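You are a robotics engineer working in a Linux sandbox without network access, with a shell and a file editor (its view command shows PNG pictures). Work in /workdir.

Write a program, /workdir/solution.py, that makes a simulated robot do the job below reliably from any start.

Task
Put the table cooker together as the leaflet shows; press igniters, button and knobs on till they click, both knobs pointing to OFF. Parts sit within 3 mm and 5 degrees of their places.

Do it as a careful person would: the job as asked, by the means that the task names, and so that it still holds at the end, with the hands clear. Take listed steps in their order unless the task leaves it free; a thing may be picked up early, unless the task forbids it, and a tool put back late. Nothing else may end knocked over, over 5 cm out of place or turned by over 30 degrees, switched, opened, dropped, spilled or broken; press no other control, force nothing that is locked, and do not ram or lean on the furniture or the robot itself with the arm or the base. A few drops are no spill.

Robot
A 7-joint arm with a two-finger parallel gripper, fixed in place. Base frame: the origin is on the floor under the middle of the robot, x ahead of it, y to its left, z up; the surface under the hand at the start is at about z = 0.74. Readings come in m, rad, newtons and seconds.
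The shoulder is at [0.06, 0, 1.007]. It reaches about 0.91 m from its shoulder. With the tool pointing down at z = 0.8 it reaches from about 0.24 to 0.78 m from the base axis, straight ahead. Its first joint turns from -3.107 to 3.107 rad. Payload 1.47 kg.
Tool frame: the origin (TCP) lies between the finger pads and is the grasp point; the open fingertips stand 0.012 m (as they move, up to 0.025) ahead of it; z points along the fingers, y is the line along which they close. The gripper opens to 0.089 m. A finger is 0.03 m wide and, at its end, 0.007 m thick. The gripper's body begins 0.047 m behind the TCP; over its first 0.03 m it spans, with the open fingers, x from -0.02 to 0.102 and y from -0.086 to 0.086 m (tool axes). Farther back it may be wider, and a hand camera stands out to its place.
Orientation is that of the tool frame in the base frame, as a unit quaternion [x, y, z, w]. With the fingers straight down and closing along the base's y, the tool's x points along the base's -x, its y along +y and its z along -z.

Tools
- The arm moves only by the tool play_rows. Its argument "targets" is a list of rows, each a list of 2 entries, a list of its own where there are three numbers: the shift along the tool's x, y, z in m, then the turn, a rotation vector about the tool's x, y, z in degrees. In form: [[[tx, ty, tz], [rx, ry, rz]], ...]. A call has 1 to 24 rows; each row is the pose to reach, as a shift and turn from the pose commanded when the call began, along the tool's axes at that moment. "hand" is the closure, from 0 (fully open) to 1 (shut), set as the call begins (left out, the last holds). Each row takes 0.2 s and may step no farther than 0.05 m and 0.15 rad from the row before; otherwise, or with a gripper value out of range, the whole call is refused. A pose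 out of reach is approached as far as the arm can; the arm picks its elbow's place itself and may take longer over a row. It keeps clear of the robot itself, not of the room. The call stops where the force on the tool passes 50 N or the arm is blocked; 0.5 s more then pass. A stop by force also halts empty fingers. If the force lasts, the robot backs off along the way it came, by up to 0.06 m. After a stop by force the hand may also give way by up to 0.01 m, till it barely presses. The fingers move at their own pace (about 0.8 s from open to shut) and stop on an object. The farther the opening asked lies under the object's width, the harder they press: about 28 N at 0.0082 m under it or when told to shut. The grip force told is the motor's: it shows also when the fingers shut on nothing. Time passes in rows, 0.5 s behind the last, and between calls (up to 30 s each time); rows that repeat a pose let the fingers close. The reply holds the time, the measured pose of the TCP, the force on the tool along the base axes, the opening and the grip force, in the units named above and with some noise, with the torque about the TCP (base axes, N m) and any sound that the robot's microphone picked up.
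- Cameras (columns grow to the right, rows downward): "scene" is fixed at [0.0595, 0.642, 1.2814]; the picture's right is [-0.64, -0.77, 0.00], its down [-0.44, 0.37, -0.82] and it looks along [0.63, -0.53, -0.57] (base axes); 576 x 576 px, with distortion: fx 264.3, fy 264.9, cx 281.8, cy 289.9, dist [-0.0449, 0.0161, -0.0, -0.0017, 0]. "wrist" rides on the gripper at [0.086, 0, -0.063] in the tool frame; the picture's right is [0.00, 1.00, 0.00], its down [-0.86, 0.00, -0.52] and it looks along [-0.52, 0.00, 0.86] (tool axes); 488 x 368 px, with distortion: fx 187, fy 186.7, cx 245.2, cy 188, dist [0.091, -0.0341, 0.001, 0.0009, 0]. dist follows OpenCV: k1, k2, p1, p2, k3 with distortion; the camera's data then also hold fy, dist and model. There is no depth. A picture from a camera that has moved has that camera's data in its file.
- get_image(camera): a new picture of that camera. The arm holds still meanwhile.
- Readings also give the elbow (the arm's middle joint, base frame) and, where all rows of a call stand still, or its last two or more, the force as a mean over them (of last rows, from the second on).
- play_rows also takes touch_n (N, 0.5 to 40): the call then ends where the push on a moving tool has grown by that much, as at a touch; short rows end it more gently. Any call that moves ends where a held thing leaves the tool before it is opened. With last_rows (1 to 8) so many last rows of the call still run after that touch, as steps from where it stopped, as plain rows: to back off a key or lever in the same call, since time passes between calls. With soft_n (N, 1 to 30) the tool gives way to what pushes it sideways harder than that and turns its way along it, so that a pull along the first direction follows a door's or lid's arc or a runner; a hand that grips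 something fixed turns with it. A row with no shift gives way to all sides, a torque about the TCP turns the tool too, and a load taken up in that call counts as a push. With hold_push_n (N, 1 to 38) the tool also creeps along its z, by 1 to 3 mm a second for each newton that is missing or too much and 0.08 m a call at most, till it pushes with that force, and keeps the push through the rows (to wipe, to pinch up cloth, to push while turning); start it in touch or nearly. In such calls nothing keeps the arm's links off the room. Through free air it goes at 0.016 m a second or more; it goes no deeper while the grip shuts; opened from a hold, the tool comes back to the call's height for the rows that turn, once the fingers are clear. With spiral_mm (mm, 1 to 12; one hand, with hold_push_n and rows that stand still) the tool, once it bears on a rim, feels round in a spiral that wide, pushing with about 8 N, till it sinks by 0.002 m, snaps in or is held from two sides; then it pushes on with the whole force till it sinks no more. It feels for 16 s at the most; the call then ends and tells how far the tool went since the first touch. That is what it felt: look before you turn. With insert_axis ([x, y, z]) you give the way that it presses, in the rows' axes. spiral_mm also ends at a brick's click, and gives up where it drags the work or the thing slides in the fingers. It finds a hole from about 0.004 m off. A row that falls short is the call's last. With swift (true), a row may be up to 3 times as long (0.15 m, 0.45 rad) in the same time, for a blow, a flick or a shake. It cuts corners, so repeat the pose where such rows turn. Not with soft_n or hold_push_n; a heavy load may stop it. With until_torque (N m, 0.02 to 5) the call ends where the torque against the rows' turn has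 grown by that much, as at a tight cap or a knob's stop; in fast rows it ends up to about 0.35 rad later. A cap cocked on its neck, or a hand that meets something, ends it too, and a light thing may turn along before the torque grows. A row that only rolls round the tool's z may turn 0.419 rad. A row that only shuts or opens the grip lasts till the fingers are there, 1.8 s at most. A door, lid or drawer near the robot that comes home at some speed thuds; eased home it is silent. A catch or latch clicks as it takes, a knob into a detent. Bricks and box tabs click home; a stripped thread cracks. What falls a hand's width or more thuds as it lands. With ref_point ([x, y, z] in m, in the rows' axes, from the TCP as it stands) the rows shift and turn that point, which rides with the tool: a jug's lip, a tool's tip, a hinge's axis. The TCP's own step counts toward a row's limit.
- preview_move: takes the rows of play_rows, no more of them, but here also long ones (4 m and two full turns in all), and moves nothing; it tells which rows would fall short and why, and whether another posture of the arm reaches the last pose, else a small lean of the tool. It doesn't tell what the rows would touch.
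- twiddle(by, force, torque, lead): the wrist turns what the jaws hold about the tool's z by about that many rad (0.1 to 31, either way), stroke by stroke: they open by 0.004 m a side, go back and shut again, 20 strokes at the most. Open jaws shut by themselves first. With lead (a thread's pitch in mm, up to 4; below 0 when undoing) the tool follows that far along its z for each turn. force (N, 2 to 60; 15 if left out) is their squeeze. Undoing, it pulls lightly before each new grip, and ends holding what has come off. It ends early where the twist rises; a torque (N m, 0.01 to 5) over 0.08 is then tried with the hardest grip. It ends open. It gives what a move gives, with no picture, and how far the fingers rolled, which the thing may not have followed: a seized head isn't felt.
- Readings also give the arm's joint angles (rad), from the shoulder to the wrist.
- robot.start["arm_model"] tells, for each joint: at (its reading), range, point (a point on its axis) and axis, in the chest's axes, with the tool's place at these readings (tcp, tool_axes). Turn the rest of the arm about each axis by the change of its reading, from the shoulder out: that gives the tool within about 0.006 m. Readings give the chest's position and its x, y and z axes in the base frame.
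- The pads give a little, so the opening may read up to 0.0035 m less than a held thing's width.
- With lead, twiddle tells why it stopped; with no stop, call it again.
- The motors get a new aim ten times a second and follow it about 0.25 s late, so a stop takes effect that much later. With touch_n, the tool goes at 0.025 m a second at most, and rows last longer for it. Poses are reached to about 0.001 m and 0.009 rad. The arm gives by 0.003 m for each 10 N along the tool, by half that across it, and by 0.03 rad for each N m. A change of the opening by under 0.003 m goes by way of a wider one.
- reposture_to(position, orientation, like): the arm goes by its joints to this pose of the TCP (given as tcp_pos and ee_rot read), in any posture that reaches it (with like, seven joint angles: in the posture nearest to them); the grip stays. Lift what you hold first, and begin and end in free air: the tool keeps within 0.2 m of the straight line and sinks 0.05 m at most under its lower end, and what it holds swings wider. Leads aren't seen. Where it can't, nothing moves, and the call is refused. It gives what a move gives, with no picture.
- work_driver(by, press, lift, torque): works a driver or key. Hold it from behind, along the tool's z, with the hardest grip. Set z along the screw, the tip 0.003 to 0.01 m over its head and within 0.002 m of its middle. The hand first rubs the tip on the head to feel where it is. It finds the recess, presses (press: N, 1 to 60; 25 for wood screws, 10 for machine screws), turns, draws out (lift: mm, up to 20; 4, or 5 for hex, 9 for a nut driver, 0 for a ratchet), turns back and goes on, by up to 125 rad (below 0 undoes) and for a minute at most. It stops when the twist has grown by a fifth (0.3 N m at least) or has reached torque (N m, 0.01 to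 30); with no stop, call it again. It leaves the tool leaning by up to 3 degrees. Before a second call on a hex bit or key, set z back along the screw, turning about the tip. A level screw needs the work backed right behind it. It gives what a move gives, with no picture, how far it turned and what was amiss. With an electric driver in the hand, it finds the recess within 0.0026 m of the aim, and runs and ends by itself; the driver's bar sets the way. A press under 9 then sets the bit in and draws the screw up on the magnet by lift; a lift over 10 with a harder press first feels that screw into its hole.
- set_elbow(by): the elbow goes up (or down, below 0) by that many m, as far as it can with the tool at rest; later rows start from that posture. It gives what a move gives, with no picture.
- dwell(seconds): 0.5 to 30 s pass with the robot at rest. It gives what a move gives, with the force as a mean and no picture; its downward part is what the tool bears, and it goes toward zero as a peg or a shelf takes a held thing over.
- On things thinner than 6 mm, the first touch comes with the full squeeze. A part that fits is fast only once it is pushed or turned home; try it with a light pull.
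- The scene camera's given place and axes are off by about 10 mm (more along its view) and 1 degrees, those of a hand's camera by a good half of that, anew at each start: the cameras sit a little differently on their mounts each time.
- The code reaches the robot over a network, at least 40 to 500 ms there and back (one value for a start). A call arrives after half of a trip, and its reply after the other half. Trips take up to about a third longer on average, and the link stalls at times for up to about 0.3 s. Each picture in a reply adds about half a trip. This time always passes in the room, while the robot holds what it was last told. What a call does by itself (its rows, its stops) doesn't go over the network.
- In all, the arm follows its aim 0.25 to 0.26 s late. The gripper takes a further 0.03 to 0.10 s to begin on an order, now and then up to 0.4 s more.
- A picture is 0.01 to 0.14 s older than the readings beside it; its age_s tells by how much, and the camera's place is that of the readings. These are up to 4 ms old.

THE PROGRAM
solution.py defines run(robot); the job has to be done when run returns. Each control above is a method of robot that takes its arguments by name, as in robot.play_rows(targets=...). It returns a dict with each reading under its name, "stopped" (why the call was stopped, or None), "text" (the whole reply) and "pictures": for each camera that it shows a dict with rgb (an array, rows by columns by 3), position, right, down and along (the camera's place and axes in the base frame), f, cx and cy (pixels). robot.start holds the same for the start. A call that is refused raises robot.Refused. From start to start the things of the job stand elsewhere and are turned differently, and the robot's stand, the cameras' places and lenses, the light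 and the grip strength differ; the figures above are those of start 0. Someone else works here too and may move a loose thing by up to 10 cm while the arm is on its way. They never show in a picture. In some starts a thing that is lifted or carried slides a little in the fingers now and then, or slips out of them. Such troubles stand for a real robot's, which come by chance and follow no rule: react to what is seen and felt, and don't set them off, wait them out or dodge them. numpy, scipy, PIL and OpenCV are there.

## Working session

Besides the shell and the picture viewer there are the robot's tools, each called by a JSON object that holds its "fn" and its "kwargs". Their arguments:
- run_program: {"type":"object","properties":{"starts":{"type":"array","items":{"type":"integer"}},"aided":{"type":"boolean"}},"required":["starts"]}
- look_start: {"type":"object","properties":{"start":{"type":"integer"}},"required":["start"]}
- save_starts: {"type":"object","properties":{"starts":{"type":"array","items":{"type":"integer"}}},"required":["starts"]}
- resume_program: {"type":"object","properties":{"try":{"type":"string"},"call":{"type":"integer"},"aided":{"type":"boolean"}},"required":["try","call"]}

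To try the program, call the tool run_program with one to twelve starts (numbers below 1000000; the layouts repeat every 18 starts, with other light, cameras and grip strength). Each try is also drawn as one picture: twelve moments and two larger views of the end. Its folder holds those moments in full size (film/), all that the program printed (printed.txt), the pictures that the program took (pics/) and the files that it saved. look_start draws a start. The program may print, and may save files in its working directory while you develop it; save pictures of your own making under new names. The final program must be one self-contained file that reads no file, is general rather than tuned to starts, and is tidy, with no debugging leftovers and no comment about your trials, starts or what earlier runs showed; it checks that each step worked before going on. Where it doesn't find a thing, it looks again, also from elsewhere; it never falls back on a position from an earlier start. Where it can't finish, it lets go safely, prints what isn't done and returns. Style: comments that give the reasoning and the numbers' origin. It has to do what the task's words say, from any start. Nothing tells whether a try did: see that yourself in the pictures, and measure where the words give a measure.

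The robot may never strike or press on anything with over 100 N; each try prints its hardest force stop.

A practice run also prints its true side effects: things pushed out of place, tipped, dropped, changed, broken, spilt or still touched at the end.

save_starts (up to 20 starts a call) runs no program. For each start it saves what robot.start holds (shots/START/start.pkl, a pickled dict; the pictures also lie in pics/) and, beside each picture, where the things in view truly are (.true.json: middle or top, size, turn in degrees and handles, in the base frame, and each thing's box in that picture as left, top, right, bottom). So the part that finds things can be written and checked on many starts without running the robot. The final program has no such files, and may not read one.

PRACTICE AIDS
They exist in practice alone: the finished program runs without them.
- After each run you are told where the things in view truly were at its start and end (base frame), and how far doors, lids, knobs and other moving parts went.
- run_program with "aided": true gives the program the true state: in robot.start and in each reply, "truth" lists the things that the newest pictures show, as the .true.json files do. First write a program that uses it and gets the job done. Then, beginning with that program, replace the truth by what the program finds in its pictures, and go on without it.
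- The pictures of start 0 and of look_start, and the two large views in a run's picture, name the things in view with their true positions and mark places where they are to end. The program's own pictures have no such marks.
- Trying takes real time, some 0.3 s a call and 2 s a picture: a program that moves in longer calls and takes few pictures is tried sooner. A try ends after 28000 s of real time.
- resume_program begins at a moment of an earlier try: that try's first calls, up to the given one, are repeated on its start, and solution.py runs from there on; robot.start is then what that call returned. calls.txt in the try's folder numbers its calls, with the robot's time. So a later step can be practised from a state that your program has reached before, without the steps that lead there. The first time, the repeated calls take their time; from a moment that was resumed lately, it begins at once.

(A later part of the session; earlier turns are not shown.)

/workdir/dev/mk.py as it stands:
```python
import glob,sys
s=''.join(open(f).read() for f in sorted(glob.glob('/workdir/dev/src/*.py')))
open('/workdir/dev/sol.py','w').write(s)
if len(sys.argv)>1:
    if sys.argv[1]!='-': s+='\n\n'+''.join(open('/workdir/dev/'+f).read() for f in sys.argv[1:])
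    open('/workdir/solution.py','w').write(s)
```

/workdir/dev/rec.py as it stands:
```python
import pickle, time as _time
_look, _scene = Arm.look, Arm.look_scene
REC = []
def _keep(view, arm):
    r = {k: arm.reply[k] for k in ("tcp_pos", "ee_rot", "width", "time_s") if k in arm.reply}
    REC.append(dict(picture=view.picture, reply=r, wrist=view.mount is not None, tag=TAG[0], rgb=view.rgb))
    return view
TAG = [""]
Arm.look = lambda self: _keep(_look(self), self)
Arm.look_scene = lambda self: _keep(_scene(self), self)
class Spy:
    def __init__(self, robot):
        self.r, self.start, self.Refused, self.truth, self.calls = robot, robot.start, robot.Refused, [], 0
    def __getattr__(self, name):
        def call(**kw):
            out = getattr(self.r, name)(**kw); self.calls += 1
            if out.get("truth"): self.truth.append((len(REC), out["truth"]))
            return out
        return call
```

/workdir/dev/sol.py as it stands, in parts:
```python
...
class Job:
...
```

```bash
cd /workdir/dev; cat src/e_table.py src/f_cooker.py src/g_parts.py
```

```text
# ------------------------------------------------------------------ the table

@lru_cache(maxsize=None)
def hand_points(millimetres):
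    """Points on the hand at this opening: close together on the fingers, farther apart behind them."""
    shape = gripper_shape(millimetres * MM)
    return np.vstack([solid.surface((5 if solid.high[2] > -0.01 else 12) * MM) for solid in shape.solids])


class Part(Body):
    """A part where it was last seen, with the views that show it there and how well they do."""

    def __init__(self, kind, pose, views=(), score=0.0):
        super().__init__(kind.shape, pose)
        self.kind, self.views, self.score, self.seat, self.inspected = kind, list(views), score, None, False

    @property
    def middle(self):
        return self.pose(self.shape.height / 2 * UP)

    @property
    def lying(self):
        return self.pose.tilt > 55 * DEG

    def overlaps(self, other):
        """Two sightings that run well into each other can't both be true."""
        if other.shape.radius < self.shape.radius:
            return other.overlaps(self)
        if self.shape.radius > 0.04:
            return other.clearance(self.pose(self.kind.face)) < 0 or norm(other.pose.p - self.pose.p) < 0.08
        spine = self.pose(np.outer([0.1, 0.5, 0.9], self.shape.height * UP))
        return other.clearance(spine) < 0.7 * self.shape.radius or norm(other.pose.p - self.pose.p) < 0.015


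class Table:
    """What is known to stand on the table."""

    def __init__(self):
        self.z, self.cooker, self.leaflet, self.boards, self.parts = TABLE_Z, None, None, [], []
        self.grey = None  # the bare table's colour in this light

    @property
    def fixtures(self):
        return [body for body in (self.cooker, self.leaflet) if body]

    def screens(self, *skip):
        """What may hide a part."""
        return [body for body in self.fixtures + self.parts if body not in skip]

    def clearance(self, points, skip=()):
        """The least distance from the points to anything here, as far as it is under 0.03."""
        room = min(points[:, 2].min() - self.z, self.leaflet.clearance(points) if self.leaflet else 0.03)
        low = points[points[:, 2] < self.z + 0.125]  # all else stays under the top of a fitted pan support
        if len(low):
            middle, size = (low.min(0) + low.max(0)) / 2, norm(np.ptp(low, axis=0)) / 2 + 0.03
            for body in [self.cooker, *self.boards, *self.parts]:
                if body not in skip and norm(body.pose.p - middle) < size + body.shape.radius + 0.02:
                    room = min(room, body.clearance(low, max(room, MM)))
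        return room

    def resting(self, points, foot):
        """Origins and axes of things with this foot that stand under the points: flat on the table or on
        a board, or tilted with one side on a board's edge."""
        z, axes = np.full(len(points), self.z), np.tile(UP, (len(points), 1))
        for board in self.boards:
            local = board.pose.local(points) * [1, 1, 0]
            outward = (local - np.clip(local, *board.shape.bounds)) @ board.pose.R.T
            gap = norm(outward)
            tilt = np.arctan2(BOARD_HEIGHT, gap + foot) * ((gap > 0) & (gap < foot))
            z += np.where(gap == 0, BOARD_HEIGHT, foot * np.sin(tilt))
            axes += unit(outward) * np.tan(tilt)[:, None]
        return np.column_stack([points[:, :2], z]), unit(axes)

    def likeness(self, shades, colour):
        """How well these shades agree with a colour, from 0 to 1."""
        return np.exp(-0.5 * (((shades - self.grey - colour[0]) / colour[1]) ** 2).sum(-1))


class Mover:
    """Takes the hand, and what it holds, from place to place without touching anything."""

    def __init__(self, arm, table):
        self.arm, self.table = arm, table
        self.held, self.grip = None, None  # the part in the hand, and its pose in the tool frame

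    def room(self, pose, width, skip=()):
        """The least gap between the arm at this pose and the things on the table."""
        links = self.arm.links(pose)
        return min([self.table.clearance(pose(hand_points(round(width / MM))), skip)]
                   + [body.clearance(links, 0.1) - 0.06 for body in self.table.fixtures])

    def free_room(self, pose):
        room = self.room(pose, self.arm.width, [self.held])
        if self.held:
            room = min(room, self.table.clearance((pose @ self.grip)(self.held.shape.surface), [self.held]))
        return room

    def reaches(self, pose, spare=0.012):
        return self.arm.spare_reach(pose) > spare and abs(self.arm.roll(pose)) < ROLL_LIMIT

    def route(self, goal):
        """The lowest clear way to the goal: straight, over the top, or by way of the cooker's middle."""
        start = self.arm.pose
        ends = self.free_room(start), self.free_room(goal)
        low = min(start.p[2], goal.p[2])
        for z, detour in itertools.product(low + np.array([0, 0.03, 0.06, 0.09, 0.13, 0.18, 0.25]), (False, True)):
            corners = [pose.shifted(max(z - pose.p[2], 0) * UP) for pose in (start, goal)]
            if detour:
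                middle = np.array([*self.table.cooker.pose.p[:2], max(z, self.table.z + 0.15)])
                halfway = self.arm.between(*corners, self.arm.roll(start))
                corners.insert(1, Pose(middle, halfway[len(halfway) // 2].R))
            path, roll = [start], self.arm.reply["joint angles"][6]
            for corner in [*corners, goal]:
                if norm(corner.p - path[-1].p) > MM or corner is goal:
                    # The arm lags by a quarter of a second: a repeated row keeps it from cutting the corner.
                    path += self.arm.between(path[-1], corner, roll) + [corner] * (corner is not goal)
                    roll += wrap(self.arm.roll(corner) - roll)

            def clear(pose):
                near_end = min(room - MM + 0.3 * norm(pose.p - end.p) for room, end in zip(ends, (start, goal)))
                return self.free_room(pose) > min(0.015, near_end)

            least = min(0, self.arm.spare_reach(start) - 2 * MM)
            if all(self.arm.spare_reach(pose) > least for pose in path) and all(map(clear, path[1:])):
                return path[1:]
        raise NoWay("there is no clear way for the arm")

    def travel(self, goal, **options):
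        self.arm.raise_elbow()
        self.arm.follow(self.route(goal), **options)

    def viewpoints(self, target, distance, slant=0.0):
        """Poses from which the hand camera sees the target past the fingers, the best first.  The slant is
        the wanted angle between the line of sight and the vertical."""
        camera, bearing, options = self.arm.mount.camera.p, self.arm.bearing(target), []
        for swing, lean, inward in itertools.product(np.array([0, 30, -30, 60, -60, 90, -90]) * DEG,
                                                     np.array([0, 15, 30, 45, 58]) * DEG,
                                                     np.array([5, 18, 31]) * DEG):
            # The picture spans from 13 degrees outside the tool's axis to the fingertips, 45 degrees inside.
            R = hand_down(bearing + swing, -lean * level(bearing + swing + np.pi / 2))
            pose = Pose(target - R @ (distance * np.array([-np.sin(inward), 0, np.cos(inward)]) + camera), R)
            cost = abs(abs(lean - inward) - slant) + 0.15 * abs(swing) + 0.2 * lean + 0.3 * abs(inward - 25 * DEG)
            options.append((cost, pose))
        for _, pose in sorted(options, key=lambda option: option[0]):
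            eye = pose(camera)
            if (self.reaches(pose) and self.free_room(pose) > 0.02
                    and not any(body.hides(target[None], eye)[0] for body in self.table.fixtures)):
                yield pose

    def look_at(self, target, distance, slant=0.0):
        """A picture of the target from about this distance, or None if the arm can't take one."""
        for farther in (0, 0.05, 0.1):
            for pose in itertools.islice(self.viewpoints(target, distance + farther, slant), 3):
                with suppress(NoWay):
                    self.travel(pose)
                    return self.arm.look()
        return None


# ------------------------------------------------ finding the cooker and the leaflet

def mean_at(views, points, image, screens=()):
    """The mean of image(view), stretched from -1 to 1, over the views that show each point; 0 where none does."""
    total = count = 0
    for view in views:
        seen = view.sees(points, screens)
        total, count = total + seen * (2 * sample(image(view), view.project(points)) - 1), count + seen
    return total / np.maximum(count, 1)


def red_at(views, points):
    return mean_at(views, points, lambda view: view.redness)


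PATCH_GAP = 6 * MM
FLAT = (0.01, 0.01, 1e-5, 1e-5, 1e-5, 0.05)  # the spreads of a pose that lies flat at a known height


def spot_patch(values, shape, yaws, holes=lambda x, y: False):
    """For each yaw, how well the values on the ground grid fit (up to 1) a patch of the shape's size."""
    half = np.abs(shape.bounds[0][:2])
    for yaw in yaws:
        local = grid(0.24, 0.24, PATCH_GAP) @ spin(yaw)[:, :2]
        inside = (np.abs(local) < half).all(2) & ~np.array(holes(local[..., 0] / MM, local[..., 1] / MM))
        rest = (np.abs(local) < half + 0.025).all(2) & ~inside
        template = (inside / inside.sum() - rest / rest.sum()) / 2
        yield yaw, cv2.filter2D(values.astype(np.float32), -1, template, borderType=cv2.BORDER_CONSTANT)


def spot_cooker(views, z):
    """The cooker's rough pose, from the red of its top plate, and how well that fits (up to 1)."""
    ground, best = grid(0.9, 0.9, PATCH_GAP) + z * UP, (-1, None)
    for yaw, scores in spot_patch(red_at(views, ground), COOKER, np.arange(0, 360, 3) * DEG,
                                  lambda x, y: np.hypot(x - WELL_X, abs(y) - WELL_Y) < 47):
        scores[ground @ level(yaw) < 0] = -1  # its knobs face whoever is to work at it
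        if scores.max() > best[0]:
            best = scores.max(), Pose(ground.reshape(-1, 3)[scores.argmax()], spin(yaw))
    return best[::-1]


def calibrate(mount, views, rough):
    """Finds the hand camera's true place on the tool, together with the cooker's pose, from views of the
    cooker with the hand turned and leaned in several ways.  Returns that pose."""
    mount.match_readings(views)
    corners, sightings = COOKER.points[::20], []
    for view in views:
        view.update()
        pose = best_match(COOKER, rough, [view], grid(0.026, 0.026, 1.5 * MM), turns_about(UP, 3, 1.5))[0]
        pose = fit_pose(COOKER, pose, [view], [0.01] * 3 + [0.03] * 3, (5, 3, 2))[0]
        sightings.append(view.project(pose(corners)))

    def model(x, view):
        return rough.varied(np.array([*x[:3], 0, 0, x[3]])), view.tool @ mount.reported.varied(x[4:])

    spreads = np.array([0.05, 0.05, 0.01, 0.1] + [0.01] * 3 + [0.02] * 3)

    def misfit(x):
        gaps = [(view.lens((model(x, view)[1].inverse() @ model(x, view)[0])(corners)) - pixels)[view.within(pixels)]
                for view, pixels in zip(views, sightings)]
        return np.concatenate([np.vstack(gaps).ravel(), x / spreads])

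    first = least_squares(misfit, np.zeros(10), x_scale=spreads, loss="cauchy", f_scale=2).x
    x, shares = fit_edges(COOKER, views, lambda x, view: model(first + x, view), spreads, (3, 2, 1.5, 1, 1))
    if np.median(shares[:, 0]) < 0.45:
        raise Trouble("the cooker's edges don't fit the pictures")
    mount.error = (first + x)[4:]
    for view in views:
        view.update()
    return model(first + x, views[0])[0]


def spot_leaflet(views, cooker):
    """The leaflet's rough pose behind the cooker, by its red drawings and the paper between them, or None."""
    paper = [(s, h) for s in (100, 0, -100) for h in (174, 262)] + [(0, 130), (0, 218)]
    red, white = (np.array([(0, s + aside, h) for s, h in spots for aside in (-12, 12)]) @ LEAFLET_LEAN.T * MM
                  for spots in (DRAWINGS, paper))
    feet, best = cooker(grid(0.11, 0.16, 0.01).reshape(-1, 1, 3) + [0.24, 0, -COOKER_HEIGHT]), (0.25, None)
    for yaw in np.arange(-18, 19, 3) * DEG:
        R = spin(yaw) @ cooker.R
        scores = red_at(views, feet + red @ R.T).mean(1) - red_at(views, feet + white @ R.T).mean(1)
        if scores.max() > best[0]:
            best = scores.max(), Pose(feet[scores.argmax(), 0], R)
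    return best[1]


def fit_leaflet(views, table):
    screens = [table.cooker]
    pose = best_match(LEAFLET, table.leaflet.pose, views, grid(0.03, 0.03, 2 * MM), turns_about(UP, 6, 1), screens)[0]
    table.leaflet.pose = fit_pose(LEAFLET, pose, views, FLAT, (3, 2, 1.5), screens)[0]


def table_grey(views, table):
    """The bare table's shades: the median of the least coloured third of what lies around the cooker."""
    ground = table.cooker.pose(grid(0.22, 0.5, 0.01) - COOKER_HEIGHT * UP)
    shades = np.vstack([sample(view.shades, view.project(ground))[view.sees(ground, table.fixtures) > 0]
                        for view in views])
    return np.median(shades[np.argsort(norm(shades[:, 1:]))[:len(shades) // 3]], 0)


def find_boards(views, table):
    """The green and the yellow board, as far as they are there."""
    ground = table.cooker.pose(grid(0.42, 0.66, PATCH_GAP) + (BOARD_HEIGHT - COOKER_HEIGHT) * UP)
    for colour in BOARD_COLOURS:
        values = mean_at(views, ground, lambda view: table.likeness(view.shades, colour).astype(np.float32),
                         table.fixtures)
        yaw, scores = max(spot_patch(values, BOARD, np.arange(0, 180, 2) * DEG), key=lambda s: s[1].max())
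        if scores.max() > 0.2:
            pose = Pose(ground.reshape(-1, 3)[scores.argmax()] - BOARD_HEIGHT * UP, spin(yaw) @ table.cooker.pose.R)
            pose = best_match(BOARD, pose, views, grid(0.012, 0.012, MM), turns_about(UP, 2, 0.5), table.fixtures)[0]
            yield Body(BOARD, fit_pose(BOARD, pose, views, FLAT, (2, 1.5, 1), table.fixtures)[0])


# ------------------------------------------------------------ finding the parts

PLAUSIBLE = 0.27  # a true part scores from 0.35 up, shadows and the table's rim mostly under 0.25


def best_views(views, point, screens, count):
    """The views that show the point nearest and most from above."""
    def nearness(view):
        return unit(view.camera.p - point)[2] / norm(view.camera.p - point)

    views = sorted(views, key=nearness, reverse=True)[:count + 3]
    merits = np.array([nearness(view) * view.sees(point + grid(0.012, 0.012, 0.024), screens).mean() for view in views])
    return [views[i] for i in np.argsort(-merits)[:count] if merits[i] > 0.45 * merits.max()]


def colour_match(kind, pose, views, table, screens):
    """How much of the part's face has the right colour, from 0 to 1; highlights may spoil half of it."""
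    face = pose(kind.face if pose.tilt < 55 * DEG else np.outer(np.linspace(0.2, 0.7, 6), kind.shape.height * UP))
    shades = np.vstack([sample(view.shades, view.project(face))[view.sees(face, screens) > 0] for view in views])
    return np.percentile(table.likeness(shades, kind.colour), 65) if len(shades) else 0.0


def edge_map(kind, points, tiles, table):
    """For each point, how well the edges fit a part of this kind that stands there; and that part's
    origin and axis.  Points of one tile with nearly the same axis share one outline."""
    origins, axes = table.resting(points, kind.foot)
    scores = np.zeros(len(points))
    for members, views in tiles:
        face = origins[members, None] + kind.face[::len(kind.face) // 3]
        coloured = table.likeness(sample(views[0].shades, views[0].project(face)), kind.colour).max(1) > 0.12
        members = members[coloured]
        keys = np.round(axes[members, :2] / 0.09) @ [1, 100]
        for group in (members[keys == key] for key in np.unique(keys)):
            pose = Pose(origins[group].mean(0), align(UP, axes[group].mean(0)))
            match, seen = np.sum([edge_scores(kind.round_shape, pose, view, origins[group] - pose.p, (), 50)
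                                  for view in views], 0)
            scores[group] = match / (seen + 0.4)
    return scores, origins, axes


def fit_part(kind, pose, views, table, screens):
    """The part with its pose refined.  Its score tells how well the edges and the colour agree."""
    lying = pose.tilt > 55 * DEG
    levels = table.resting(pose.p + np.vstack([0 * UP, (kind.foot + 2 * MM) * level(ALL_ROUND)]), 0)[0][:, 2]
    sway = 0.002 if np.ptp(levels) == 0 or kind is IGNITER else min(0.12, 3 * MM / kind.foot)
    spreads = [0.004, 0.004, 0.002 if np.ptp(levels) else 0.0002, sway, sway, 0.1 if kind.period or lying else 1e-5]
    pose, shares = fit_pose(kind.shape, pose, views, spreads, (3, 2, 1.5, 1), screens)
    if kind is KNOB and mark_contrast(pose, views) < 0:
        pose = Pose(pose.p, pose.R @ spin(np.pi))
    share = shares[:, 0] @ shares[:, 1] / (shares[:, 1].sum() + 0.2)
    return Part(kind, pose, views, share * colour_match(kind, pose, views, table, screens) ** 0.5)


def mark_contrast(pose, views):
    """How much better a white line shows on the half of the knob's bar along its x than on the other."""
    x, y = np.meshgrid(np.linspace(4, 12, 9), [0, -3.5, 3.5])
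    total = 0.0
    for view, half in itertools.product(views, SIDES):
        line = pose(np.stack([half * x, y, 0 * x + 20.6], -1) * MM)
        middle, left, right = sample(view.shades, view.project(line))[..., 0].mean(1)
        total += half * (middle - (left + right) / 2) * view.sees(line).min()
    return total


def attitudes(kind, pose, views, table, screens):
    """The poses worth fitting at a likely place: turned the best way, and for an igniter also lying."""
    if kind.period:
        turns = turns_about(pose.axis, kind.period / 2 / DEG, 4 if kind is SUPPORT else 12)
        pose = best_match(kind.shape, pose, views, grid(2 * MM, 2 * MM, MM), turns, screens)[0]
    yield pose
    if kind is IGNITER:
        lying = Pose(pose.p + [-kind.shape.height / 2, 0, kind.foot], turn([0, np.pi / 2, 0]))
        lying, score = best_match(kind.shape, lying, views, grid(0.016, 0.016, MM), turns_about(UP, 90, 15), screens)
        if score > 0.25:
            yield lying


def sightings(kinds, views, table, area, screens, spare=3):
    """Likely parts of these kinds on the area's grid, the best first.  None of them run into each other."""
    points = area.reshape(-1, 3)
    vacant = np.flatnonzero(np.all([body.shape.distance(body.pose.local(points)) > 0.003 for body in table.fixtures], 0))
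    keys = np.floor(points[vacant, :2] / 0.06) @ [1, 100]
    tiles = [vacant[keys == key] for key in np.unique(keys)]
    tiles = [(members, best_views(views, points[members].mean(0), table.fixtures, 2)) for members in tiles]
    found = []
    for kind in kinds:
        scores, origins, axes = edge_map(kind, points, [tile for tile in tiles if tile[1]], table)
        peaks = np.flatnonzero((scores == ndimage.maximum_filter(scores.reshape(area.shape[:2]), 7).ravel())
                               & (scores > 0.12))
        # The kinds come by size.  What clearly is a larger part is not searched for smaller ones.
        taken = screens + [part for part in found if part.score > 0.4 and part.shape.radius > 1.5 * kind.shape.radius]
        hopefuls = []
        for i in peaks[np.argsort(-scores[peaks])]:
            part = Part(kind, Pose(origins[i], align(UP, axes[i])))
            if len(hopefuls) < 20 and not any(part.overlaps(other) for other in taken):
                part.views = best_views(views, part.middle, table.fixtures, 4)
                if part.views:
                    part.score = scores[i] * colour_match(kind, part.pose, part.views, table, screens) ** 0.5
                    hopefuls.append(part)
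        for part in sorted(hopefuls, key=lambda part: -part.score)[:kind.count + spare]:
            found += [fit_part(kind, pose, part.views, table, screens)
                      for pose in attitudes(kind, part.pose, part.views, table, screens)]
    chosen = []
    for part in sorted(found, key=lambda part: -part.score):
        if part.score > PLAUSIBLE and not any(part.overlaps(other) for other in screens + chosen):
            chosen.append(part)
    return chosen
```

```bash
cd /workdir/dev; cat src/h_grips.py src/i_job.py
```

```text
# ------------------------------------------------------------- choosing a grip

HALF_FINGER = 0.015
APPROACH_GAP, RELEASE_GAP = 5.5 * MM, 3 * MM  # between each open pad and the part
HOVER = 0.055                                 # from here the camera sees the part in the middle of its picture
TIGHT, ROOMY = 1.1 * MM, 4 * MM               # the hand is placed to about 1 mm
LEANS = np.array([0, 10, -10, 20, -20, 30, -30, 40, -40, 48, -48, 56, -56, 64, -64]) * DEG


class Grip:
    """The tool's pose on a part (tool, in the part's frame), with the spot that the pads close on.
    The grips of one family differ only by a turn that leaves the part looking the same."""

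    def __init__(self, tool, spot, width, cost, family=None):
        self.tool, self.spot, self.width, self.cost, self.family = tool, spot, width, cost, family or self

    def opening(self, gap):
        return min(self.width + 2 * gap, OPEN)


def pinch_pose(spot, closing, lean, depth, width):
    """The tool that closes on the spot along the heading closing, leaned about that line, with its lowest
    corner by depth under the spot; None if too little of the pad would be on the spot."""
    aside = np.clip(0.02 * np.sin(lean), -0.009, 0.009)  # toward the lower corner
    on_pad = (depth - (HALF_FINGER - abs(aside)) * abs(np.sin(lean))) / np.cos(lean)
    if on_pad < 2.5 * MM:
        return None
    R = hand_down(closing + np.pi / 2, lean * level(closing + np.pi))
    return Pose(spot - R @ [aside, 0, fingertip(width) - on_pad], R)


def standing_grips(part):
    for pinch, lean in itertools.product(part.kind.pinches, LEANS[:11]):
        for closing, (rank, depth), flip in itertools.product(pinch.headings, enumerate(pinch.depths),
                                                              (0, np.pi) if pinch.spot[:2].any() else (0,)):
            spot = spin(closing) @ pinch.spot
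            tool = pinch_pose(spot, closing + flip, lean, depth, pinch.width)
            if tool:
                family = pinch, lean, depth, flip, closing if part.kind is KNOB else 0
                yield Grip(tool, spot, pinch.width, pinch.cost + 1.2 * abs(lean) + 0.1 * rank, family)


def lying_grips(part):
    """Grips across a round part that lies on its side, with the fingers' corners just over the ground."""
    pinch, along = part.kind.pinches[0], heading(part.pose.axis)
    for lean, side, back in itertools.product(LEANS, SIDES, (1.5 * MM, 4 * MM, 7 * MM)):
        spot = (pinch.spot[2] - back) * UP
        tool = pinch_pose(part.pose(spot), along + side * np.pi / 2, lean, pinch.width / 2 - 1.3 * MM, pinch.width)
        if tool:
            yield Grip(part.pose.inverse() @ tool, spot, pinch.width, 0.5 * abs(lean) + 0.03 * abs(back / MM - 7))


def rising(tool):
    """The way up that keeps a part between the pads."""
    return unit(UP - tool.R[:, 1] * tool.R[2, 1])


class Plan:
    """A grip and where it takes the part: to goal, or by drop over it if the fingers have no room there."""

    def __init__(self, grip, goal, drop):
        self.grip, self.goal, self.drop = grip, goal, drop


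class Planner:
    def __init__(self, mover):
        self.mover, self.arm, self.table = mover, mover.arm, mover.table

    def posture_cost(self, tool):
        """The camera is best kept off the robot's side, where the last joint runs out."""
        if not (self.mover.reaches(tool) and self.mover.reaches(tool.raised(HOVER))):
            return np.inf
        roll, spare = abs(self.arm.roll(tool)), self.arm.spare_reach(tool)
        return 0.04 * roll + 0.7 * max(roll - 2.2, 0) + 0.2 * angle_between(tool.axis, -UP) + 15 * max(0.02 - spare, 0)

    def least_room(self, tool, widths, part):
        room = np.inf
        for width in widths:
            room = min(room, self.mover.room(tool, width, [part])) if room >= TIGHT else room
        return room

    def pick_cost(self, part, grip):
        """What the lack of room costs, around the hand at the part and on its way down to it."""
        tool, opening = part.pose @ grip.tool, grip.opening(APPROACH_GAP)
        room = self.least_room(tool, (opening, grip.width), part)
        if room < TIGHT:
            return np.inf
        fingers = tool(hand_points(round(opening / MM)))
        if any(part.clearance(fingers + height * rising(tool)) < TIGHT for height in (0, 0.006)):
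            return np.inf
        for height, needed in ((0.008, TIGHT), (0.025, ROOMY), (HOVER, 2 * ROOMY)):
            if self.mover.room(tool.shifted(height * rising(tool)), opening, [part]) < needed:
                return np.inf
        return 0.1 * max(ROOMY - room, 0) / MM

    def best_place(self, part, grip, goals, drops):
        """The cost of the best of the goals for this grip, the tool's pose there and the least drop that
        leaves the fingers room."""
        widths, best, compared = (grip.opening(RELEASE_GAP), grip.width), (np.inf, None, 0), 0
        tools = [goal @ grip.tool for goal in goals]
        for posture, tool in sorted(zip(map(self.posture_cost, tools), tools), key=lambda option: option[0]):
            if posture >= best[0] - 0.03 or compared > 6:
                break
            if (self.least_room(tool.raised(drops[-1]), widths, part) >= TIGHT
                    and self.mover.room(tool.raised(HOVER), widths[0], [part]) > 2 * ROOMY):
                rooms = ((self.least_room(tool.raised(drop), widths, part), drop) for drop in drops)
                room, drop = next(option for option in rooms if option[0] >= TIGHT)
                cost, compared = posture + 0.05 * (drop + max(ROOMY - room, 0)) / MM, compared + 1
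                if cost < best[0]:
                    best = cost, tool, drop
        return best

    def plan(self, part, goals, drops, avoid=()):
        """The cheapest grip that takes the part to one of the goals, or None.  Grips like those to avoid
        cost more.  The search ends where no further grip can do clearly better."""
        options = []
        for grip in lying_grips(part) if part.lying else standing_grips(part):
            tool = part.pose @ grip.tool
            tried = sum(angle_between(tool.R[:, 0], other.R[:, 0]) < 20 * DEG for other in avoid)
            options.append((grip.cost + self.posture_cost(tool) + 0.5 * tried, grip))
        places, best = {}, (np.inf, None)
        for cost, grip in sorted(options, key=lambda option: option[0]):
            least = min([place[0] for place in places.values()], default=0)
            if cost + (least if best[1] else 0) >= best[0] - 0.05:
                break
            if cost + places.get(grip.family, [0])[0] < best[0]:
                cost += self.pick_cost(part, grip)
                if cost < best[0]:
                    if grip.family not in places:
                        places[grip.family] = self.best_place(part, grip, goals, drops)
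                    more, tool, drop = places[grip.family]
                    if cost + more < best[0]:
                        best = cost + more, Plan(grip, tool @ grip.tool.inverse(), drop)
        return best[1]

    def plan_seat(self, part, seat, avoid=()):
        goals = [self.table.cooker.pose @ Pose(seat.pose.p, spin(yaw)) for yaw in seat.yaws]
        # A part that is let go early must already be 3 mm deep in its hole.
        drops = [0] if seat.clicks else spread(0, min(seat.entry - 3 * MM, 8 * MM), MM)
        return self.plan(part, goals, drops, avoid)

    def free_spots(self, part, count):
        """Flat, empty places on the boards or beside the cooker, within easy reach."""
        points = self.table.cooker.pose(grid(0.15, 0.42, 0.02).reshape(-1, 3) - [0.02, 0, COOKER_HEIGHT])
        origins, axes = self.table.resting(points, part.shape.radius + 0.015)
        rims = np.min([self.table.resting(points + 0.03 * level(a), MM)[0][:, 2] for a in QUARTERS], 0)
        spots = []
        for origin in origins[(axes[:, 2] > 0.9999) & (rims > origins[:, 2] - MM)]:
            room = min(body.clearance(origin[None] + 0.01 * UP, 0.2) for body in self.table.screens(part))
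            if room > part.shape.radius + 0.012:
                spots.append((abs(norm((origin - self.arm.shoulder)[:2]) - 0.45) - 2 * min(room, 0.11), origin))
        chosen = []
        for _, origin in sorted(spots, key=lambda spot: spot[0]):
            if len(chosen) < count and all(norm(origin - other) > 0.05 for other in chosen):
                chosen.append(origin)
        return chosen

    def plan_halt(self, part, avoid=()):
        """A move to a free place from where the part can be gripped better: stood up if that can be done."""
        spots = self.free_spots(part, 4)
        standing = [Pose(spot, spin(yaw)) for spot in spots for yaw in ALL_ROUND[::2]]
        plan = self.plan(part, standing, np.array([0, 1.5, 3]) * MM, avoid)
        if plan or not part.lying:
            return plan
        # With its top toward the robot, a hand that leans outward can take it and stand it up.
        lying = [Pose(spot + part.kind.foot * UP, spin(self.arm.bearing(spot) + yaw) @ turn([0, -np.pi / 2, 0]))
                 for spot in spots for yaw in np.array([0, 40, -40]) * DEG]
        rolled = turn([0, 0, heading(UP @ lying[0].R) - heading(UP @ part.pose.R)])
        return self.plan(part, [Pose(pose.p, pose.R @ rolled) for pose in lying], np.array([0, 1.5]) * MM, avoid)


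# -------------------------------------------------------------------- the job

# Turn, forward lean and sideways lean (degrees) of the hand for the calibration's views.
CALIBRATION_VIEWS = (150, 0, 0), (90, 25, 0), (30, 0, 20), (-30, 30, 0), (-90, 0, -20), (-150, 0, 0)
# What the survey looks at (mm, cooker's frame); each view covers about 0.2 m all round.
SURVEY_SPOTS = (230, 350), (40, 330), (-130, 380), (-160, 190), (-160, 0), (-160, -190), (-130, -380), (40, -330), (230, -350)
ATTEMPTS = 8


class Job:
    def __init__(self, robot):
        self.robot, self.arm, self.table = robot, Arm(robot), Table()
        self.mover = Mover(self.arm, self.table)
        self.planner = Planner(self.mover)
        self.seats = leaflet_steps()

    # ---- looking

    def find_cooker(self):
        """Finds the cooker and the leaflet, and calibrates the hand camera."""
        arm, table, start = self.arm, self.table, self.robot.start
        first = [View(start["pictures"]["scene"]), View(start["pictures"]["wrist"], arm.mount, start)]
        rough, score = spot_cooker(first, table.z + COOKER_HEIGHT)
        for bearing in np.array([0, 50, -50]) * DEG:
            if score < 0.3:
                high = Pose(0.42 * level(bearing) + (table.z + 0.42) * UP, hand_down(bearing, -0.5 * level(bearing + np.pi / 2)))
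                arm.follow(arm.rows_to(arm.pose.raised(high.p[2] - arm.pose.p[2])))
                arm.follow(arm.rows_to(high))
                first += [arm.look(), arm.look_scene()]
                rough, score = spot_cooker(first, table.z + COOKER_HEIGHT)
        if score < 0.3:
            raise Trouble("no cooker is to be seen")
        table.cooker = Body(COOKER, rough)
        side, views = -np.sign(arm.reply["joint angles"][6]) or 1, []
        for swing, pitch, sway in np.array(CALIBRATION_VIEWS) * DEG:
            yaw = arm.bearing(rough.p) + side * swing
            R = hand_down(yaw, sway * level(yaw) - pitch * level(yaw + np.pi / 2))
            with suppress(NoWay):
                self.mover.travel(Pose(rough.p - R @ (np.array([-0.08, 0, 0.225]) + arm.mount.camera.p), R))
                views.append(arm.look())
        table.cooker.pose = calibrate(arm.mount, views, rough)
        table.z = table.cooker.pose.p[2] - COOKER_HEIGHT
        first[1].update()
        leaflet = spot_leaflet(first + views, table.cooker.pose)
        if leaflet:
            table.leaflet = Body(LEAFLET, leaflet)
            fit_leaflet(views, table)
        return views

    def survey(self, more_views=(), offset=(0, 0)):
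        """Looks over the whole table and notes the boards and every loose part."""
        table, cooker = self.table, self.table.cooker.pose
        spots = [cooker(np.array([x + offset[0], y + offset[1] * np.sign(y), -50]) * MM) for x, y in SURVEY_SPOTS]
        if norm(spots[-1] - self.arm.pose.p) < norm(spots[0] - self.arm.pose.p):
            spots.reverse()
        views = [view for view in (self.mover.look_at(spot, 0.25) for spot in spots) if view]
        if table.grey is None:
            table.grey = table_grey(views, table)
        if table.leaflet:
            fit_leaflet([*views, *more_views], table)
        table.boards = list(find_boards(views, table))
        table.parts = [part for part in table.parts if part.seat]
        area = cooker(grid(0.31, 0.56, 2.5 * MM) + [0.06, 0, -0.045])
        table.parts += sightings(self.wanted(), [*views, *more_views], table, area, table.screens())

    def wanted(self):
        return [kind for kind in KINDS if any(seat.kind is kind and not seat.part for seat in self.seats)]

    def search_around(self, point, span):
        """Takes a new look at the loose parts around a point, where something is not as it was."""
        table = self.table
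        point = np.array([*point[:2], table.z + 0.015])
        views = [view for view in (self.mover.look_at(point, 0.25), self.mover.look_at(point, 0.22, 28 * DEG)) if view]
        if views:
            table.parts = [part for part in table.parts if part.seat or np.abs(part.pose.p - point)[:2].max() > span - 0.01]
            table.parts += sightings(self.wanted(), views, table, point + grid(span, span, 2.5 * MM), table.screens(), 1)

    def inspect(self, part):
        """Looks at a doubtful part closely from two sides; returns what is really there, or None."""
        table = self.table
        views = [view for view in (self.mover.look_at(part.middle, 0.16), self.mover.look_at(part.middle, 0.16, 35 * DEG)) if view]
        if not views:
            return part
        table.parts.remove(part)
        alike = [kind for kind in self.wanted() if kind.colour is part.kind.colour]
        found = sightings(alike, views, table, part.middle + grid(0.02, 0.02, MM), table.screens(), 1)
        found = [other for other in found if other.score > 0.33]
        for other in found:
            other.inspected = True
        table.parts += found
        return next((other for other in found if other.kind is part.kind), None)

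    def locate(self, seat):
        """A loose part for this seat.  If none is known, the table is surveyed again, from other places."""
        for offset in ((0, 0), (50, 40), (-30, -60), None):
            while True:
                loose = [part for part in self.table.parts if part.kind is seat.kind and not part.seat]
                if not loose:
                    break
                part = max(loose, key=lambda part: min(part.score, 0.5) - 0.2 * norm(part.pose.p - self.seat_pose(seat).p))
                if not part.inspected and (part.score < 0.45 or part.kind is IGNITER):
                    part = self.inspect(part)
                if part:
                    return part
            if offset:
                print(f"No loose {seat.kind.name} is known; looking over the table again.")
                self.survey(offset=offset)
        raise Hopeless(f"no loose {seat.kind.name} is to be found")

    def still_there(self, part, view):
        """False if the view shows the part's place well, and no such part on it."""
        match, seen = edge_scores(part.shape, part.pose, view, grid(3 * MM, 3 * MM, MM).reshape(-1, 3), self.table.screens(part))
        near = norm(part.pose.p - view.camera.p) < (0.2 if part.kind is IGNITER else 0.27)
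        return not (near and seen.mean() > 0.6 and (match / (seen + 0.05)).max() < 0.14)

    def seat_pose(self, seat):
        return self.table.cooker.pose @ seat.pose

    def follow_cooker(self, view):
        """Notes where the cooker now stands; it is loose, and may have been pushed."""
        table, screens = self.table, [part for part in self.table.parts if part.seat or part is self.mover.held]
        pose, shares = fit_pose(COOKER, table.cooker.pose, [view], np.array(FLAT) / 8, (3, 2, 1.5), screens)
        log("cooker", np.round(table.cooker.pose.local(pose.p) / MM, 1), np.round(shares, 2))
        if shares[0, 0] < 0.3:
            return False
        moved = pose @ table.cooker.pose.inverse()
        if norm(pose.p - table.cooker.pose.p) > 1.2 * MM:
            table.cooker.pose = pose
            for part in table.parts:
                if part.seat:
                    part.pose = moved @ part.pose
        return True

    # ---- handling

    def hover(self, part, grip):
        """Goes over the part with the fingers ready, and measures its pose from there."""
        tool = part.pose @ grip.tool
        self.mover.travel(tool.shifted(HOVER * rising(tool)), hand=closure(grip.opening(APPROACH_GAP)))
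        view, table = self.arm.look(), self.table
        gone = [other for other in table.parts if not other.seat and not self.still_there(other, view)]
        if gone:
            table.parts = [other for other in table.parts if other not in gone]
            print(f"The {gone[0].kind.name} is no longer where it was seen; looking around.")
            self.search_around(gone[0].pose.p, 0.125)
            raise Changed("things had moved")
        screens = table.screens(part)
        views = [view] + part.views[:2]
        start = best_match(part.shape, part.pose, [view], grid(3 * MM, 3 * MM, 0.75 * MM), screens=screens)[0]
        if norm(start.p - part.pose.p) > 2.5 * MM:
            views = [view]
        seen = fit_part(part.kind, start, views, table, screens)
        log("hover", np.round((seen.pose.p - part.pose.p) / MM, 1), round(seen.pose.tilt / DEG), round(part.score, 2), round(seen.score, 2), len(views))
        if seen.score < PLAUSIBLE:
            self.inspect(part)
            raise Changed("it didn't look as before")
        before, part.pose, part.views = part.pose, seen.pose, views
        # A round part's own turn means nothing; a knob that was taken the wrong way round needs a new plan.
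        return norm(seen.pose.p - before.p) < 3 * MM and norm(turn_vector(seen.pose.R @ before.R.T)) < 8 * DEG

    def pick(self, part, grip):
        arm, tool = self.arm, part.pose @ grip.tool
        way = rising(tool)
        arm.follow(arm.rows_to(tool.shifted(0.022 * way), 0.015))
        arm.settle(tool.p + 0.022 * way, MM)
        arm.shift(tool.p - arm.pose.p, 4 * MM, touch_n=6)
        if norm(tool.p - arm.pose.p) > 3 * MM:
            log("short by", np.round((tool.p - arm.pose.p) / MM, 1))
            arm.shift(HOVER * way)
            raise Trouble("the fingers met something on their way down")
        arm.settle(tool.p, 0.7 * MM)
        arm.set_hand(0)
        log("grip", round(arm.width / MM, 1), round(grip.width / MM, 1), np.round(tool.local(arm.pose.p) / MM, 1), arm.reply["ft_force"])
        if abs(arm.width + MM - grip.width) > 3.5 * MM:
            found = arm.width
            arm.set_hand(max(grip.opening(APPROACH_GAP), found + 0.006))
            arm.shift(HOVER * way)
            raise Trouble(f"the fingers closed to {found / MM:.0f} mm instead of {grip.width / MM:.0f} mm")
        # The pads centre the part between them; along them it stays where it stood.
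        held = grip.tool.inverse()
        off = arm.pose.local(part.pose(grip.spot)) - held(grip.spot)
        self.mover.held, self.mover.grip = part, held.shifted(off * [1, 0, 1])
        self.hold_width = arm.width
        arm.shift(0.015 * way, 5 * MM)
        arm.shift((HOVER - 0.015) * UP, 0.02)

    def measure_grip(self, view):
        """Measures how the part sits in the fingers, where it may have slid or turned."""
        part, tool = self.mover.held, view.tool
        if abs(self.arm.width - self.hold_width) > 4 * MM:
            raise Lost("the fingers have closed on less than they held")
        expected = tool @ self.mover.grip
        shifts = grid(0.012, 0.012, MM)[..., [0, 2, 1]] @ tool.R.T
        starts = [expected, best_match(part.shape, expected, [view], shifts, turns_about(tool.R[:, 1], 24, 4))[0]]
        fits = []
        for start in starts:
            held = tool.inverse() @ start
            x, shares = fit_edges(part.shape, [view], lambda x, view: (tool @ held.varied(x), view.camera),
                                  [0.002, 0.0005, 0.001, 0.02, 0.05, 0.02], (3, 2, 1.5, 1))
            fits.append((shares[0, 0], held.varied(x)))
        share, held = fits[0] if fits[0][0] > fits[1][0] - 0.12 else fits[1]
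        log("in hand", np.round([f[0] for f in fits], 2), np.round((held.p - self.mover.grip.p) / MM, 1), np.round(turn_vector(held.R @ self.mover.grip.R.T) / DEG, 1))
        if share > 0.25:
            self.mover.grip = held
        part.pose = tool @ self.mover.grip

    def carry(self, plan, lift):
        """Takes the held part over its goal, and returns the view from there."""
        self.mover.travel((plan.goal @ self.mover.grip.inverse()).raised(lift))
        view = self.arm.look()
        self.measure_grip(view)
        return view

    def lower(self, tool, height):
        """Lowers the tool till it touches, at most to this height over the pose; returns its height over it."""
        self.arm.shift((tool.p[2] + height - self.arm.pose.p[2]) * UP, 1.5 * MM, touch_n=3)
        return self.arm.pose.p[2] - tool.p[2]

    def insert(self, seat, plan):
        arm, cooker = self.arm, self.table.cooker.pose
        self.follow_cooker(self.carry(plan, seat.entry + 0.022))
        tool = self.table.cooker.pose @ cooker.inverse() @ plan.goal @ self.mover.grip.inverse()
        over = tool.raised(seat.entry + 4 * MM)
        arm.follow(arm.rows_to(over, 0.01))
        arm.settle(over.p)
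        log("over", np.round((arm.pose.p - over.p) / MM, 1), np.round(turn_vector(arm.pose.R @ tool.R.T) / DEG, 1))
        arm.clicked = False
        height = self.lower(tool, plan.drop or -2 * MM)
        log("touch", round(height / MM, 1), "drop", round(plan.drop / MM, 1), arm.clicked)
        if not arm.clicked and height > max(seat.entry - 3 * MM, plan.drop + 1.2 * MM):
            arm.play([arm.pose] * 4, hold_push_n=12, spiral_mm=4, insert_axis=(-UP @ arm.pose.R).tolist())
            height = arm.pose.p[2] - tool.p[2]
            log("spiral", np.round((arm.pose.p - tool.p) / MM, 1), arm.clicked, arm.reply["stopped"][:60] if arm.reply["stopped"] else None)
        if seat.clicks and not arm.clicked and height < seat.entry - 2 * MM:
            arm.shift(-(height + 6 * MM) * UP, MM, touch_n=20)
            log("push", np.round((arm.pose.p - tool.p) / MM, 1), arm.clicked, arm.reply["ft_force"])
            self.ease_off()
        elif not seat.clicks and plan.drop + 1.5 * MM < height < seat.entry - 2 * MM:
            height = self.lower(tool, plan.drop or -2 * MM)
        if not arm.clicked and (seat.clicks or height > seat.entry - 1.5 * MM):
            arm.shift(0.02 * UP, 5 * MM)
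            return False
        return True

    def ease_off(self):
        """Takes back what the arm has given (3 mm for 10 N), or it would spring down as the fingers open."""
        for _ in range(3):
            push = self.arm.reply["ft_force"][2]
            if push > 4:
                self.arm.shift((push - 2) * 0.3 * MM * UP)

    def release(self, grip):
        part, arm = self.mover.held, self.arm
        part.pose = arm.pose @ self.mover.grip
        arm.set_hand(grip.opening(RELEASE_GAP))
        self.mover.held = None
        arm.shift(0.015 * UP, 5 * MM)
        arm.shift((HOVER - 0.015) * UP, 0.02)

    def set_down(self, plan):
        """Puts the held part on a free place of the table."""
        part = self.mover.held
        self.carry(plan, 0.04)
        tool = plan.goal @ self.mover.grip.inverse()
        self.arm.follow(self.arm.rows_to(tool.raised(plan.drop + 8 * MM), 0.015))
        log("set down", round(self.lower(tool, plan.drop - 2 * MM) / MM, 1), plan.drop)
        self.release(plan.grip)
        part.pose, part.views, part.inspected = plan.goal, [], False
        self.inspect(part)

    def seated(self, seat, goal, views):
        """Whether the views show the part in its seat.  Seen at a slant, a part that sits too high seems shifted."""
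        kind, screens = seat.kind, self.table.screens(seat.part)
        start = best_match(kind.shape, goal, views, grid(8 * MM, 8 * MM, MM), screens=screens)[0]
        sway = min(0.05, 2 * MM / kind.foot) if kind is not IGNITER else 0.01
        fits = [fit_pose(kind.shape, pose, views, [0.002, 0.002, 0.0002, sway, sway, 0.1 if kind.period else 1e-5],
                         (2, 1.5, 1), screens) for pose in (goal, start)]
        pose, shares = fits[0] if fits[0][1][:, 0].mean() > fits[1][1][:, 0].mean() - 0.1 else fits[1]
        off, turned = norm(pose.p - goal.p), norm(turn_vector(pose.R @ goal.R.T))
        log("seated", np.round(goal.local(pose.p) / MM, 1), np.round(turn_vector(pose.R @ goal.R.T) / DEG, 1), np.round([f[1][:, 0].mean() for f in fits], 2), round(mark_contrast(pose, views), 2) if kind is KNOB else "")
        return shares[:, 0].mean() > 0.25 and off < 2.5 * MM and turned < 4.5 * DEG

    def fit(self, seat, tried):
        """One go at a seat: either the part goes in, or it is brought to where it can be gripped for that."""
        part = self.locate(seat)
        for _ in range(3):
            direct = self.planner.plan_seat(part, seat, tried)
            plan = direct or self.planner.plan_halt(part, tried)
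            if not plan:
                raise Hopeless(f"there is no room to grip the {part.kind.name}")
            tool = part.pose @ plan.grip.tool
            log(seat.name, "direct" if direct else "halt", "R", round(norm(part.pose.p[:2]), 2), "tilt", round(part.pose.tilt / DEG), "lean", round(angle_between(plan.grip.tool.axis, -UP) / DEG), "roll", round(self.arm.roll(tool), 1), round(self.arm.roll(plan.goal @ plan.grip.tool), 1))
            tried.append(tool)
            if self.hover(part, plan.grip):
                break
            tried.pop()
        self.pick(part, plan.grip)
        if not direct:
            self.set_down(plan)
            tried.clear()
            return False
        if not any(self.insert(seat, plan) for _ in range(3)):
            raise Trouble("it didn't go into its place")
        self.release(plan.grip)
        seat.part, part.seat = part, seat
        part.pose = self.seat_pose(seat) @ Pose(R=self.table.cooker.pose.R.T @ plan.goal.R)
        if not self.seated(seat, part.pose, [self.arm.look()]):
            log("NOT SEATED")
        return True

    def assemble(self, seat):
        tried = []
        for _ in range(ATTEMPTS):
            try:
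                if self.fit(seat, tried):
                    return
            except Changed:
                continue
            except Hopeless:
                raise
            except Trouble as trouble:
                print(f"{seat.name}: {trouble}")
                raise
        raise Hopeless("too many attempts")


def log(*words):
    print("  ", *words)


def run(robot):
    job = Job(robot)
    job.survey(job.find_cooker())
    for seat in job.seats:
        job.assemble(seat)
```

```bash
cd /workdir/dev; cat data.py t6.py t8.py sheet.py; ls ../runs; ls ../shots | head -30
```

```text
from sol import *
import pickle, glob, os, time
def runs():
    return {int(d.split('start')[1]):d for d in sorted(glob.glob('/workdir/runs/00[67]_start*'))}
def merged_truth(d):
    out=[]
    for T in [d['start'].get('truth') or []]+[t for _,t in d['truth']]:
        for t in T:
            if not any(o['name']==t['name'] and norm(np.array(o['centre'])-t['centre'])<0.003 for o in out): out.append(t)
    return out
def load(folder):
    d=pickle.load(open(folder+'/rec.pkl','rb')); mount=Mount(d['start'])
    views=[View(r['picture'],mount,r['reply']) if r['wrist'] else View(r['picture']) for r in d['rec']]
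    first=[View(d['start']['pictures']['scene']),View(d['start']['pictures']['wrist'],mount,d['start'])]
    cache=folder+'/cal.pkl'
    if os.path.exists(cache): mount.reported,mount.bias,mount.error,cooker=pickle.load(open(cache,'rb'))
    else:
        cooker=calibrate(mount,[v for v in views if v.mount][:6],spot_cooker(first,0.8)[0]); pickle.dump((mount.reported,mount.bias,mount.error,cooker),open(cache,'wb'))
    for v in views+first: v.update()
    return d,mount,first,views,cooker,merged_truth(d) if 'truth' in d else []
def setup(folder):
    d,mount,first,views,cooker,T=load(folder)
    table=Table(); table.cooker=Body(COOKER,cooker); table.z=cooker.p[2]-COOKER_HEIGHT
    cache=folder+'/tab.pkl'
    if os.path.exists(cache): L,table.grey,B=pickle.load(open(cache,'rb'))
    else:
        table.leaflet=Body(LEAFLET,spot_leaflet(first+views[:6],cooker)); fit_leaflet(views[:15],table); L=table.leaflet.pose
        table.grey=table_grey(views[6:15],table); B=[b.pose for b in find_boards(views[6:15],table)]
        pickle.dump((L,table.grey,B),open(cache,'wb'))
    table.leaflet=Body(LEAFLET,L); table.boards=[Body(BOARD,b) for b in B]
    return d,mount,views,table,T
from data import *
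import sys
from multiprocessing import Pool
def one(sf):
    s,f=sf; t=time.time(); d,mount,views,table,T=setup(f); t0=time.time()-t; t=time.time()
    area=table.cooker.pose(grid(0.3,0.54,2.5*MM)+[0.06,0,-0.045])
    F=sightings(KINDS,views[:15],table,area,table.fixtures); o=[]
    for p in F:
        tt=[x for x in T if x['name']==p.kind.name and norm(p.middle-x['centre'])<0.008]
        if not tt: o.append(f"FALSE {p.kind.name} {p.score:.2f} {np.round(table.cooker.pose.local(p.middle)[:2]/MM)}"); continue
        x=tt[0]; e=norm(p.middle-x['centre'])/MM; dy=wrap(heading(p.pose.R[:,0])/DEG-x['yaw']-90,360 if p.kind is KNOB else 90) if p.kind.period else 0
        if p.score<0.38 or e>3.2 or abs(p.pose.tilt/DEG-x['tilt'])>6 or abs(dy)>8 or p.lying: o.append(f"{p.kind.name} s{p.score:.2f} e{e:.1f} tilt{p.pose.tilt/DEG:.0f}/{x['tilt']} yaw{dy:.0f}")
    missed=[(x['name'],x['tilt']) for x in T if x['name'] in [k.name for k in KINDS] and not any(p.kind.name==x['name'] and norm(p.middle-x['centre'])<0.008 for p in F)]
    print(s,f'{t0:.0f}+{time.time()-t:.0f}s',len(table.boards),'MISSED' if missed else '',missed or '','; '.join(o),flush=True)
    pickle.dump([(p.kind.name,p.pose,p.score) for p in F],open(f+'/parts.pkl','wb'))
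if __name__=='__main__':
    cv2.setNumThreads(1)
    Pool(2).map(one,[x for x in runs().items() if x[0]!=11],1)
from data import *
import sys
from multiprocessing import Pool
def one(sf):
    s,f=sf; d,mount,views,table,T=setup(f)
    class Rb: start=d['start']
    job=Job(Rb); job.arm.mount=mount; job.table.__dict__.update(table.__dict__); table=job.table
    K={k.name:k for k in KINDS}
    table.parts=[Part(K[n],p,(),sc) for n,p,sc in pickle.load(open(f+'/parts.pkl','rb'))]
    o=[]; t00=time.time()
    for seat in job.seats:
        loose=[p for p in table.parts if p.kind is seat.kind and not p.seat]
        if not loose: o.append(seat.name+' none'); continue
        part=max(loose,key=lambda p:p.score); t=time.time()
        plan=job.planner.plan_seat(part,seat); direct=bool(plan); plan=plan or job.planner.plan_halt(part)
        if not plan: o.append(f'{seat.name} NOPLAN'); 
        else:
            tool=part.pose@plan.grip.tool; lean=angle_between(plan.grip.tool.axis,-UP)/DEG
            if not direct or lean>5 or time.time()-t>4 or s==0: o.append(f"{''.join(w[0] for w in seat.name.split())}{'' if direct else ' HALT'} R{norm(part.pose.p[:2]):.2f} t{part.pose.tilt/DEG:.0f} l{lean:.0f} d{plan.drop/MM:.0f} {time.time()-t:.0f}s")
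        part.seat=seat; part.pose=job.seat_pose(seat)
    print(s,round(time.time()-t00),'; '.join(o),flush=True)
if __name__=='__main__':
    cv2.setNumThreads(1)
    Pool(2).map(one,[x for x in runs().items() if x[0]!=11 and (len(sys.argv)<2 or str(x[0]) in sys.argv)],1)
import pickle, cv2, numpy as np, sys
P=pickle.load(open(sys.argv[1]+'/rec.pkl','rb'))['rec']
idx=eval(sys.argv[2]) if len(sys.argv)>2 else range(len(P))
idx=[i for i in idx if i<len(P)]
cols=int(sys.argv[3]) if len(sys.argv)>3 else 4
I=[]
for i in idx:
    im=(255*(P[i]['rgb'][...,::-1]/255.)**0.75).astype('u1').copy()
    if im.shape[0]!=368: im=cv2.resize(im,(368,368)); im=np.pad(im,((0,0),(0,120),(0,0)))
    cv2.putText(im,f"{i} {P[i].get('tag','')}",(5,20),0,0.6,(255,0,255),2); I.append(im)
while len(I)%cols: I.append(0*I[0])
cv2.imwrite('/workdir/view/a.png',np.vstack([np.hstack(I[r:r+cols]) for r in range(0,len(I),cols)]))
002_start1
003_start10
004_start10
005_start10
006_start0
006_start3
007_start1
007_start11
007_start12
007_start13
007_start14
007_start2
007_start4
007_start5
007_start6
007_start7
007_start8
007_start9
008_start11
0
1
10
11
12
13
14
15
16
17
2
3
4
5
6
7
8
9
```

```bash
cd /workdir/dev; cat > e6.py <<'EOF'
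import traceback
LOG = []
def log(*words):
    s = " ".join(str(w) for w in words); LOG.append(f"[{SPY[0].calls} p{len(REC)} t{JOB[0].arm.reply['time_s']:.0f}] " + s)
    if not str(words[0])[0].islower() or " " in str(words[0]): TAG[0] = str(words[0])[:28]
SPY, JOB = [None], [None]
_print = print
def print(*a):
    LOG.append("!! " + " ".join(str(w) for w in a)); _print(*a)
_init = Job.__init__
def _init2(self, robot):
    _init(self, robot); JOB[0] = self
Job.__init__ = _init2
_run = run
def run(robot):
    robot = SPY[0] = Spy(robot); t0 = _time.time()
    try:
        _run(robot)
    except BaseException:
        LOG.append(traceback.format_exc()); _print(traceback.format_exc()[-700:])
    finally:
        pickle.dump(dict(start=robot.start, rec=REC, truth=robot.truth), open("rec.pkl", "wb"))
        open("log.txt", "w").write("\n".join(LOG) + "\n")
        _print("calls", robot.calls, "time", JOB[0].arm.reply["time_s"], round(_time.time() - t0), "cpu", round(_time.process_time()))
EOF
python3 mk.py rec.py e6.py; python3 -c "import ast;ast.parse(open('/workdir/solution.py').read())"
```

```text
(no output)
```

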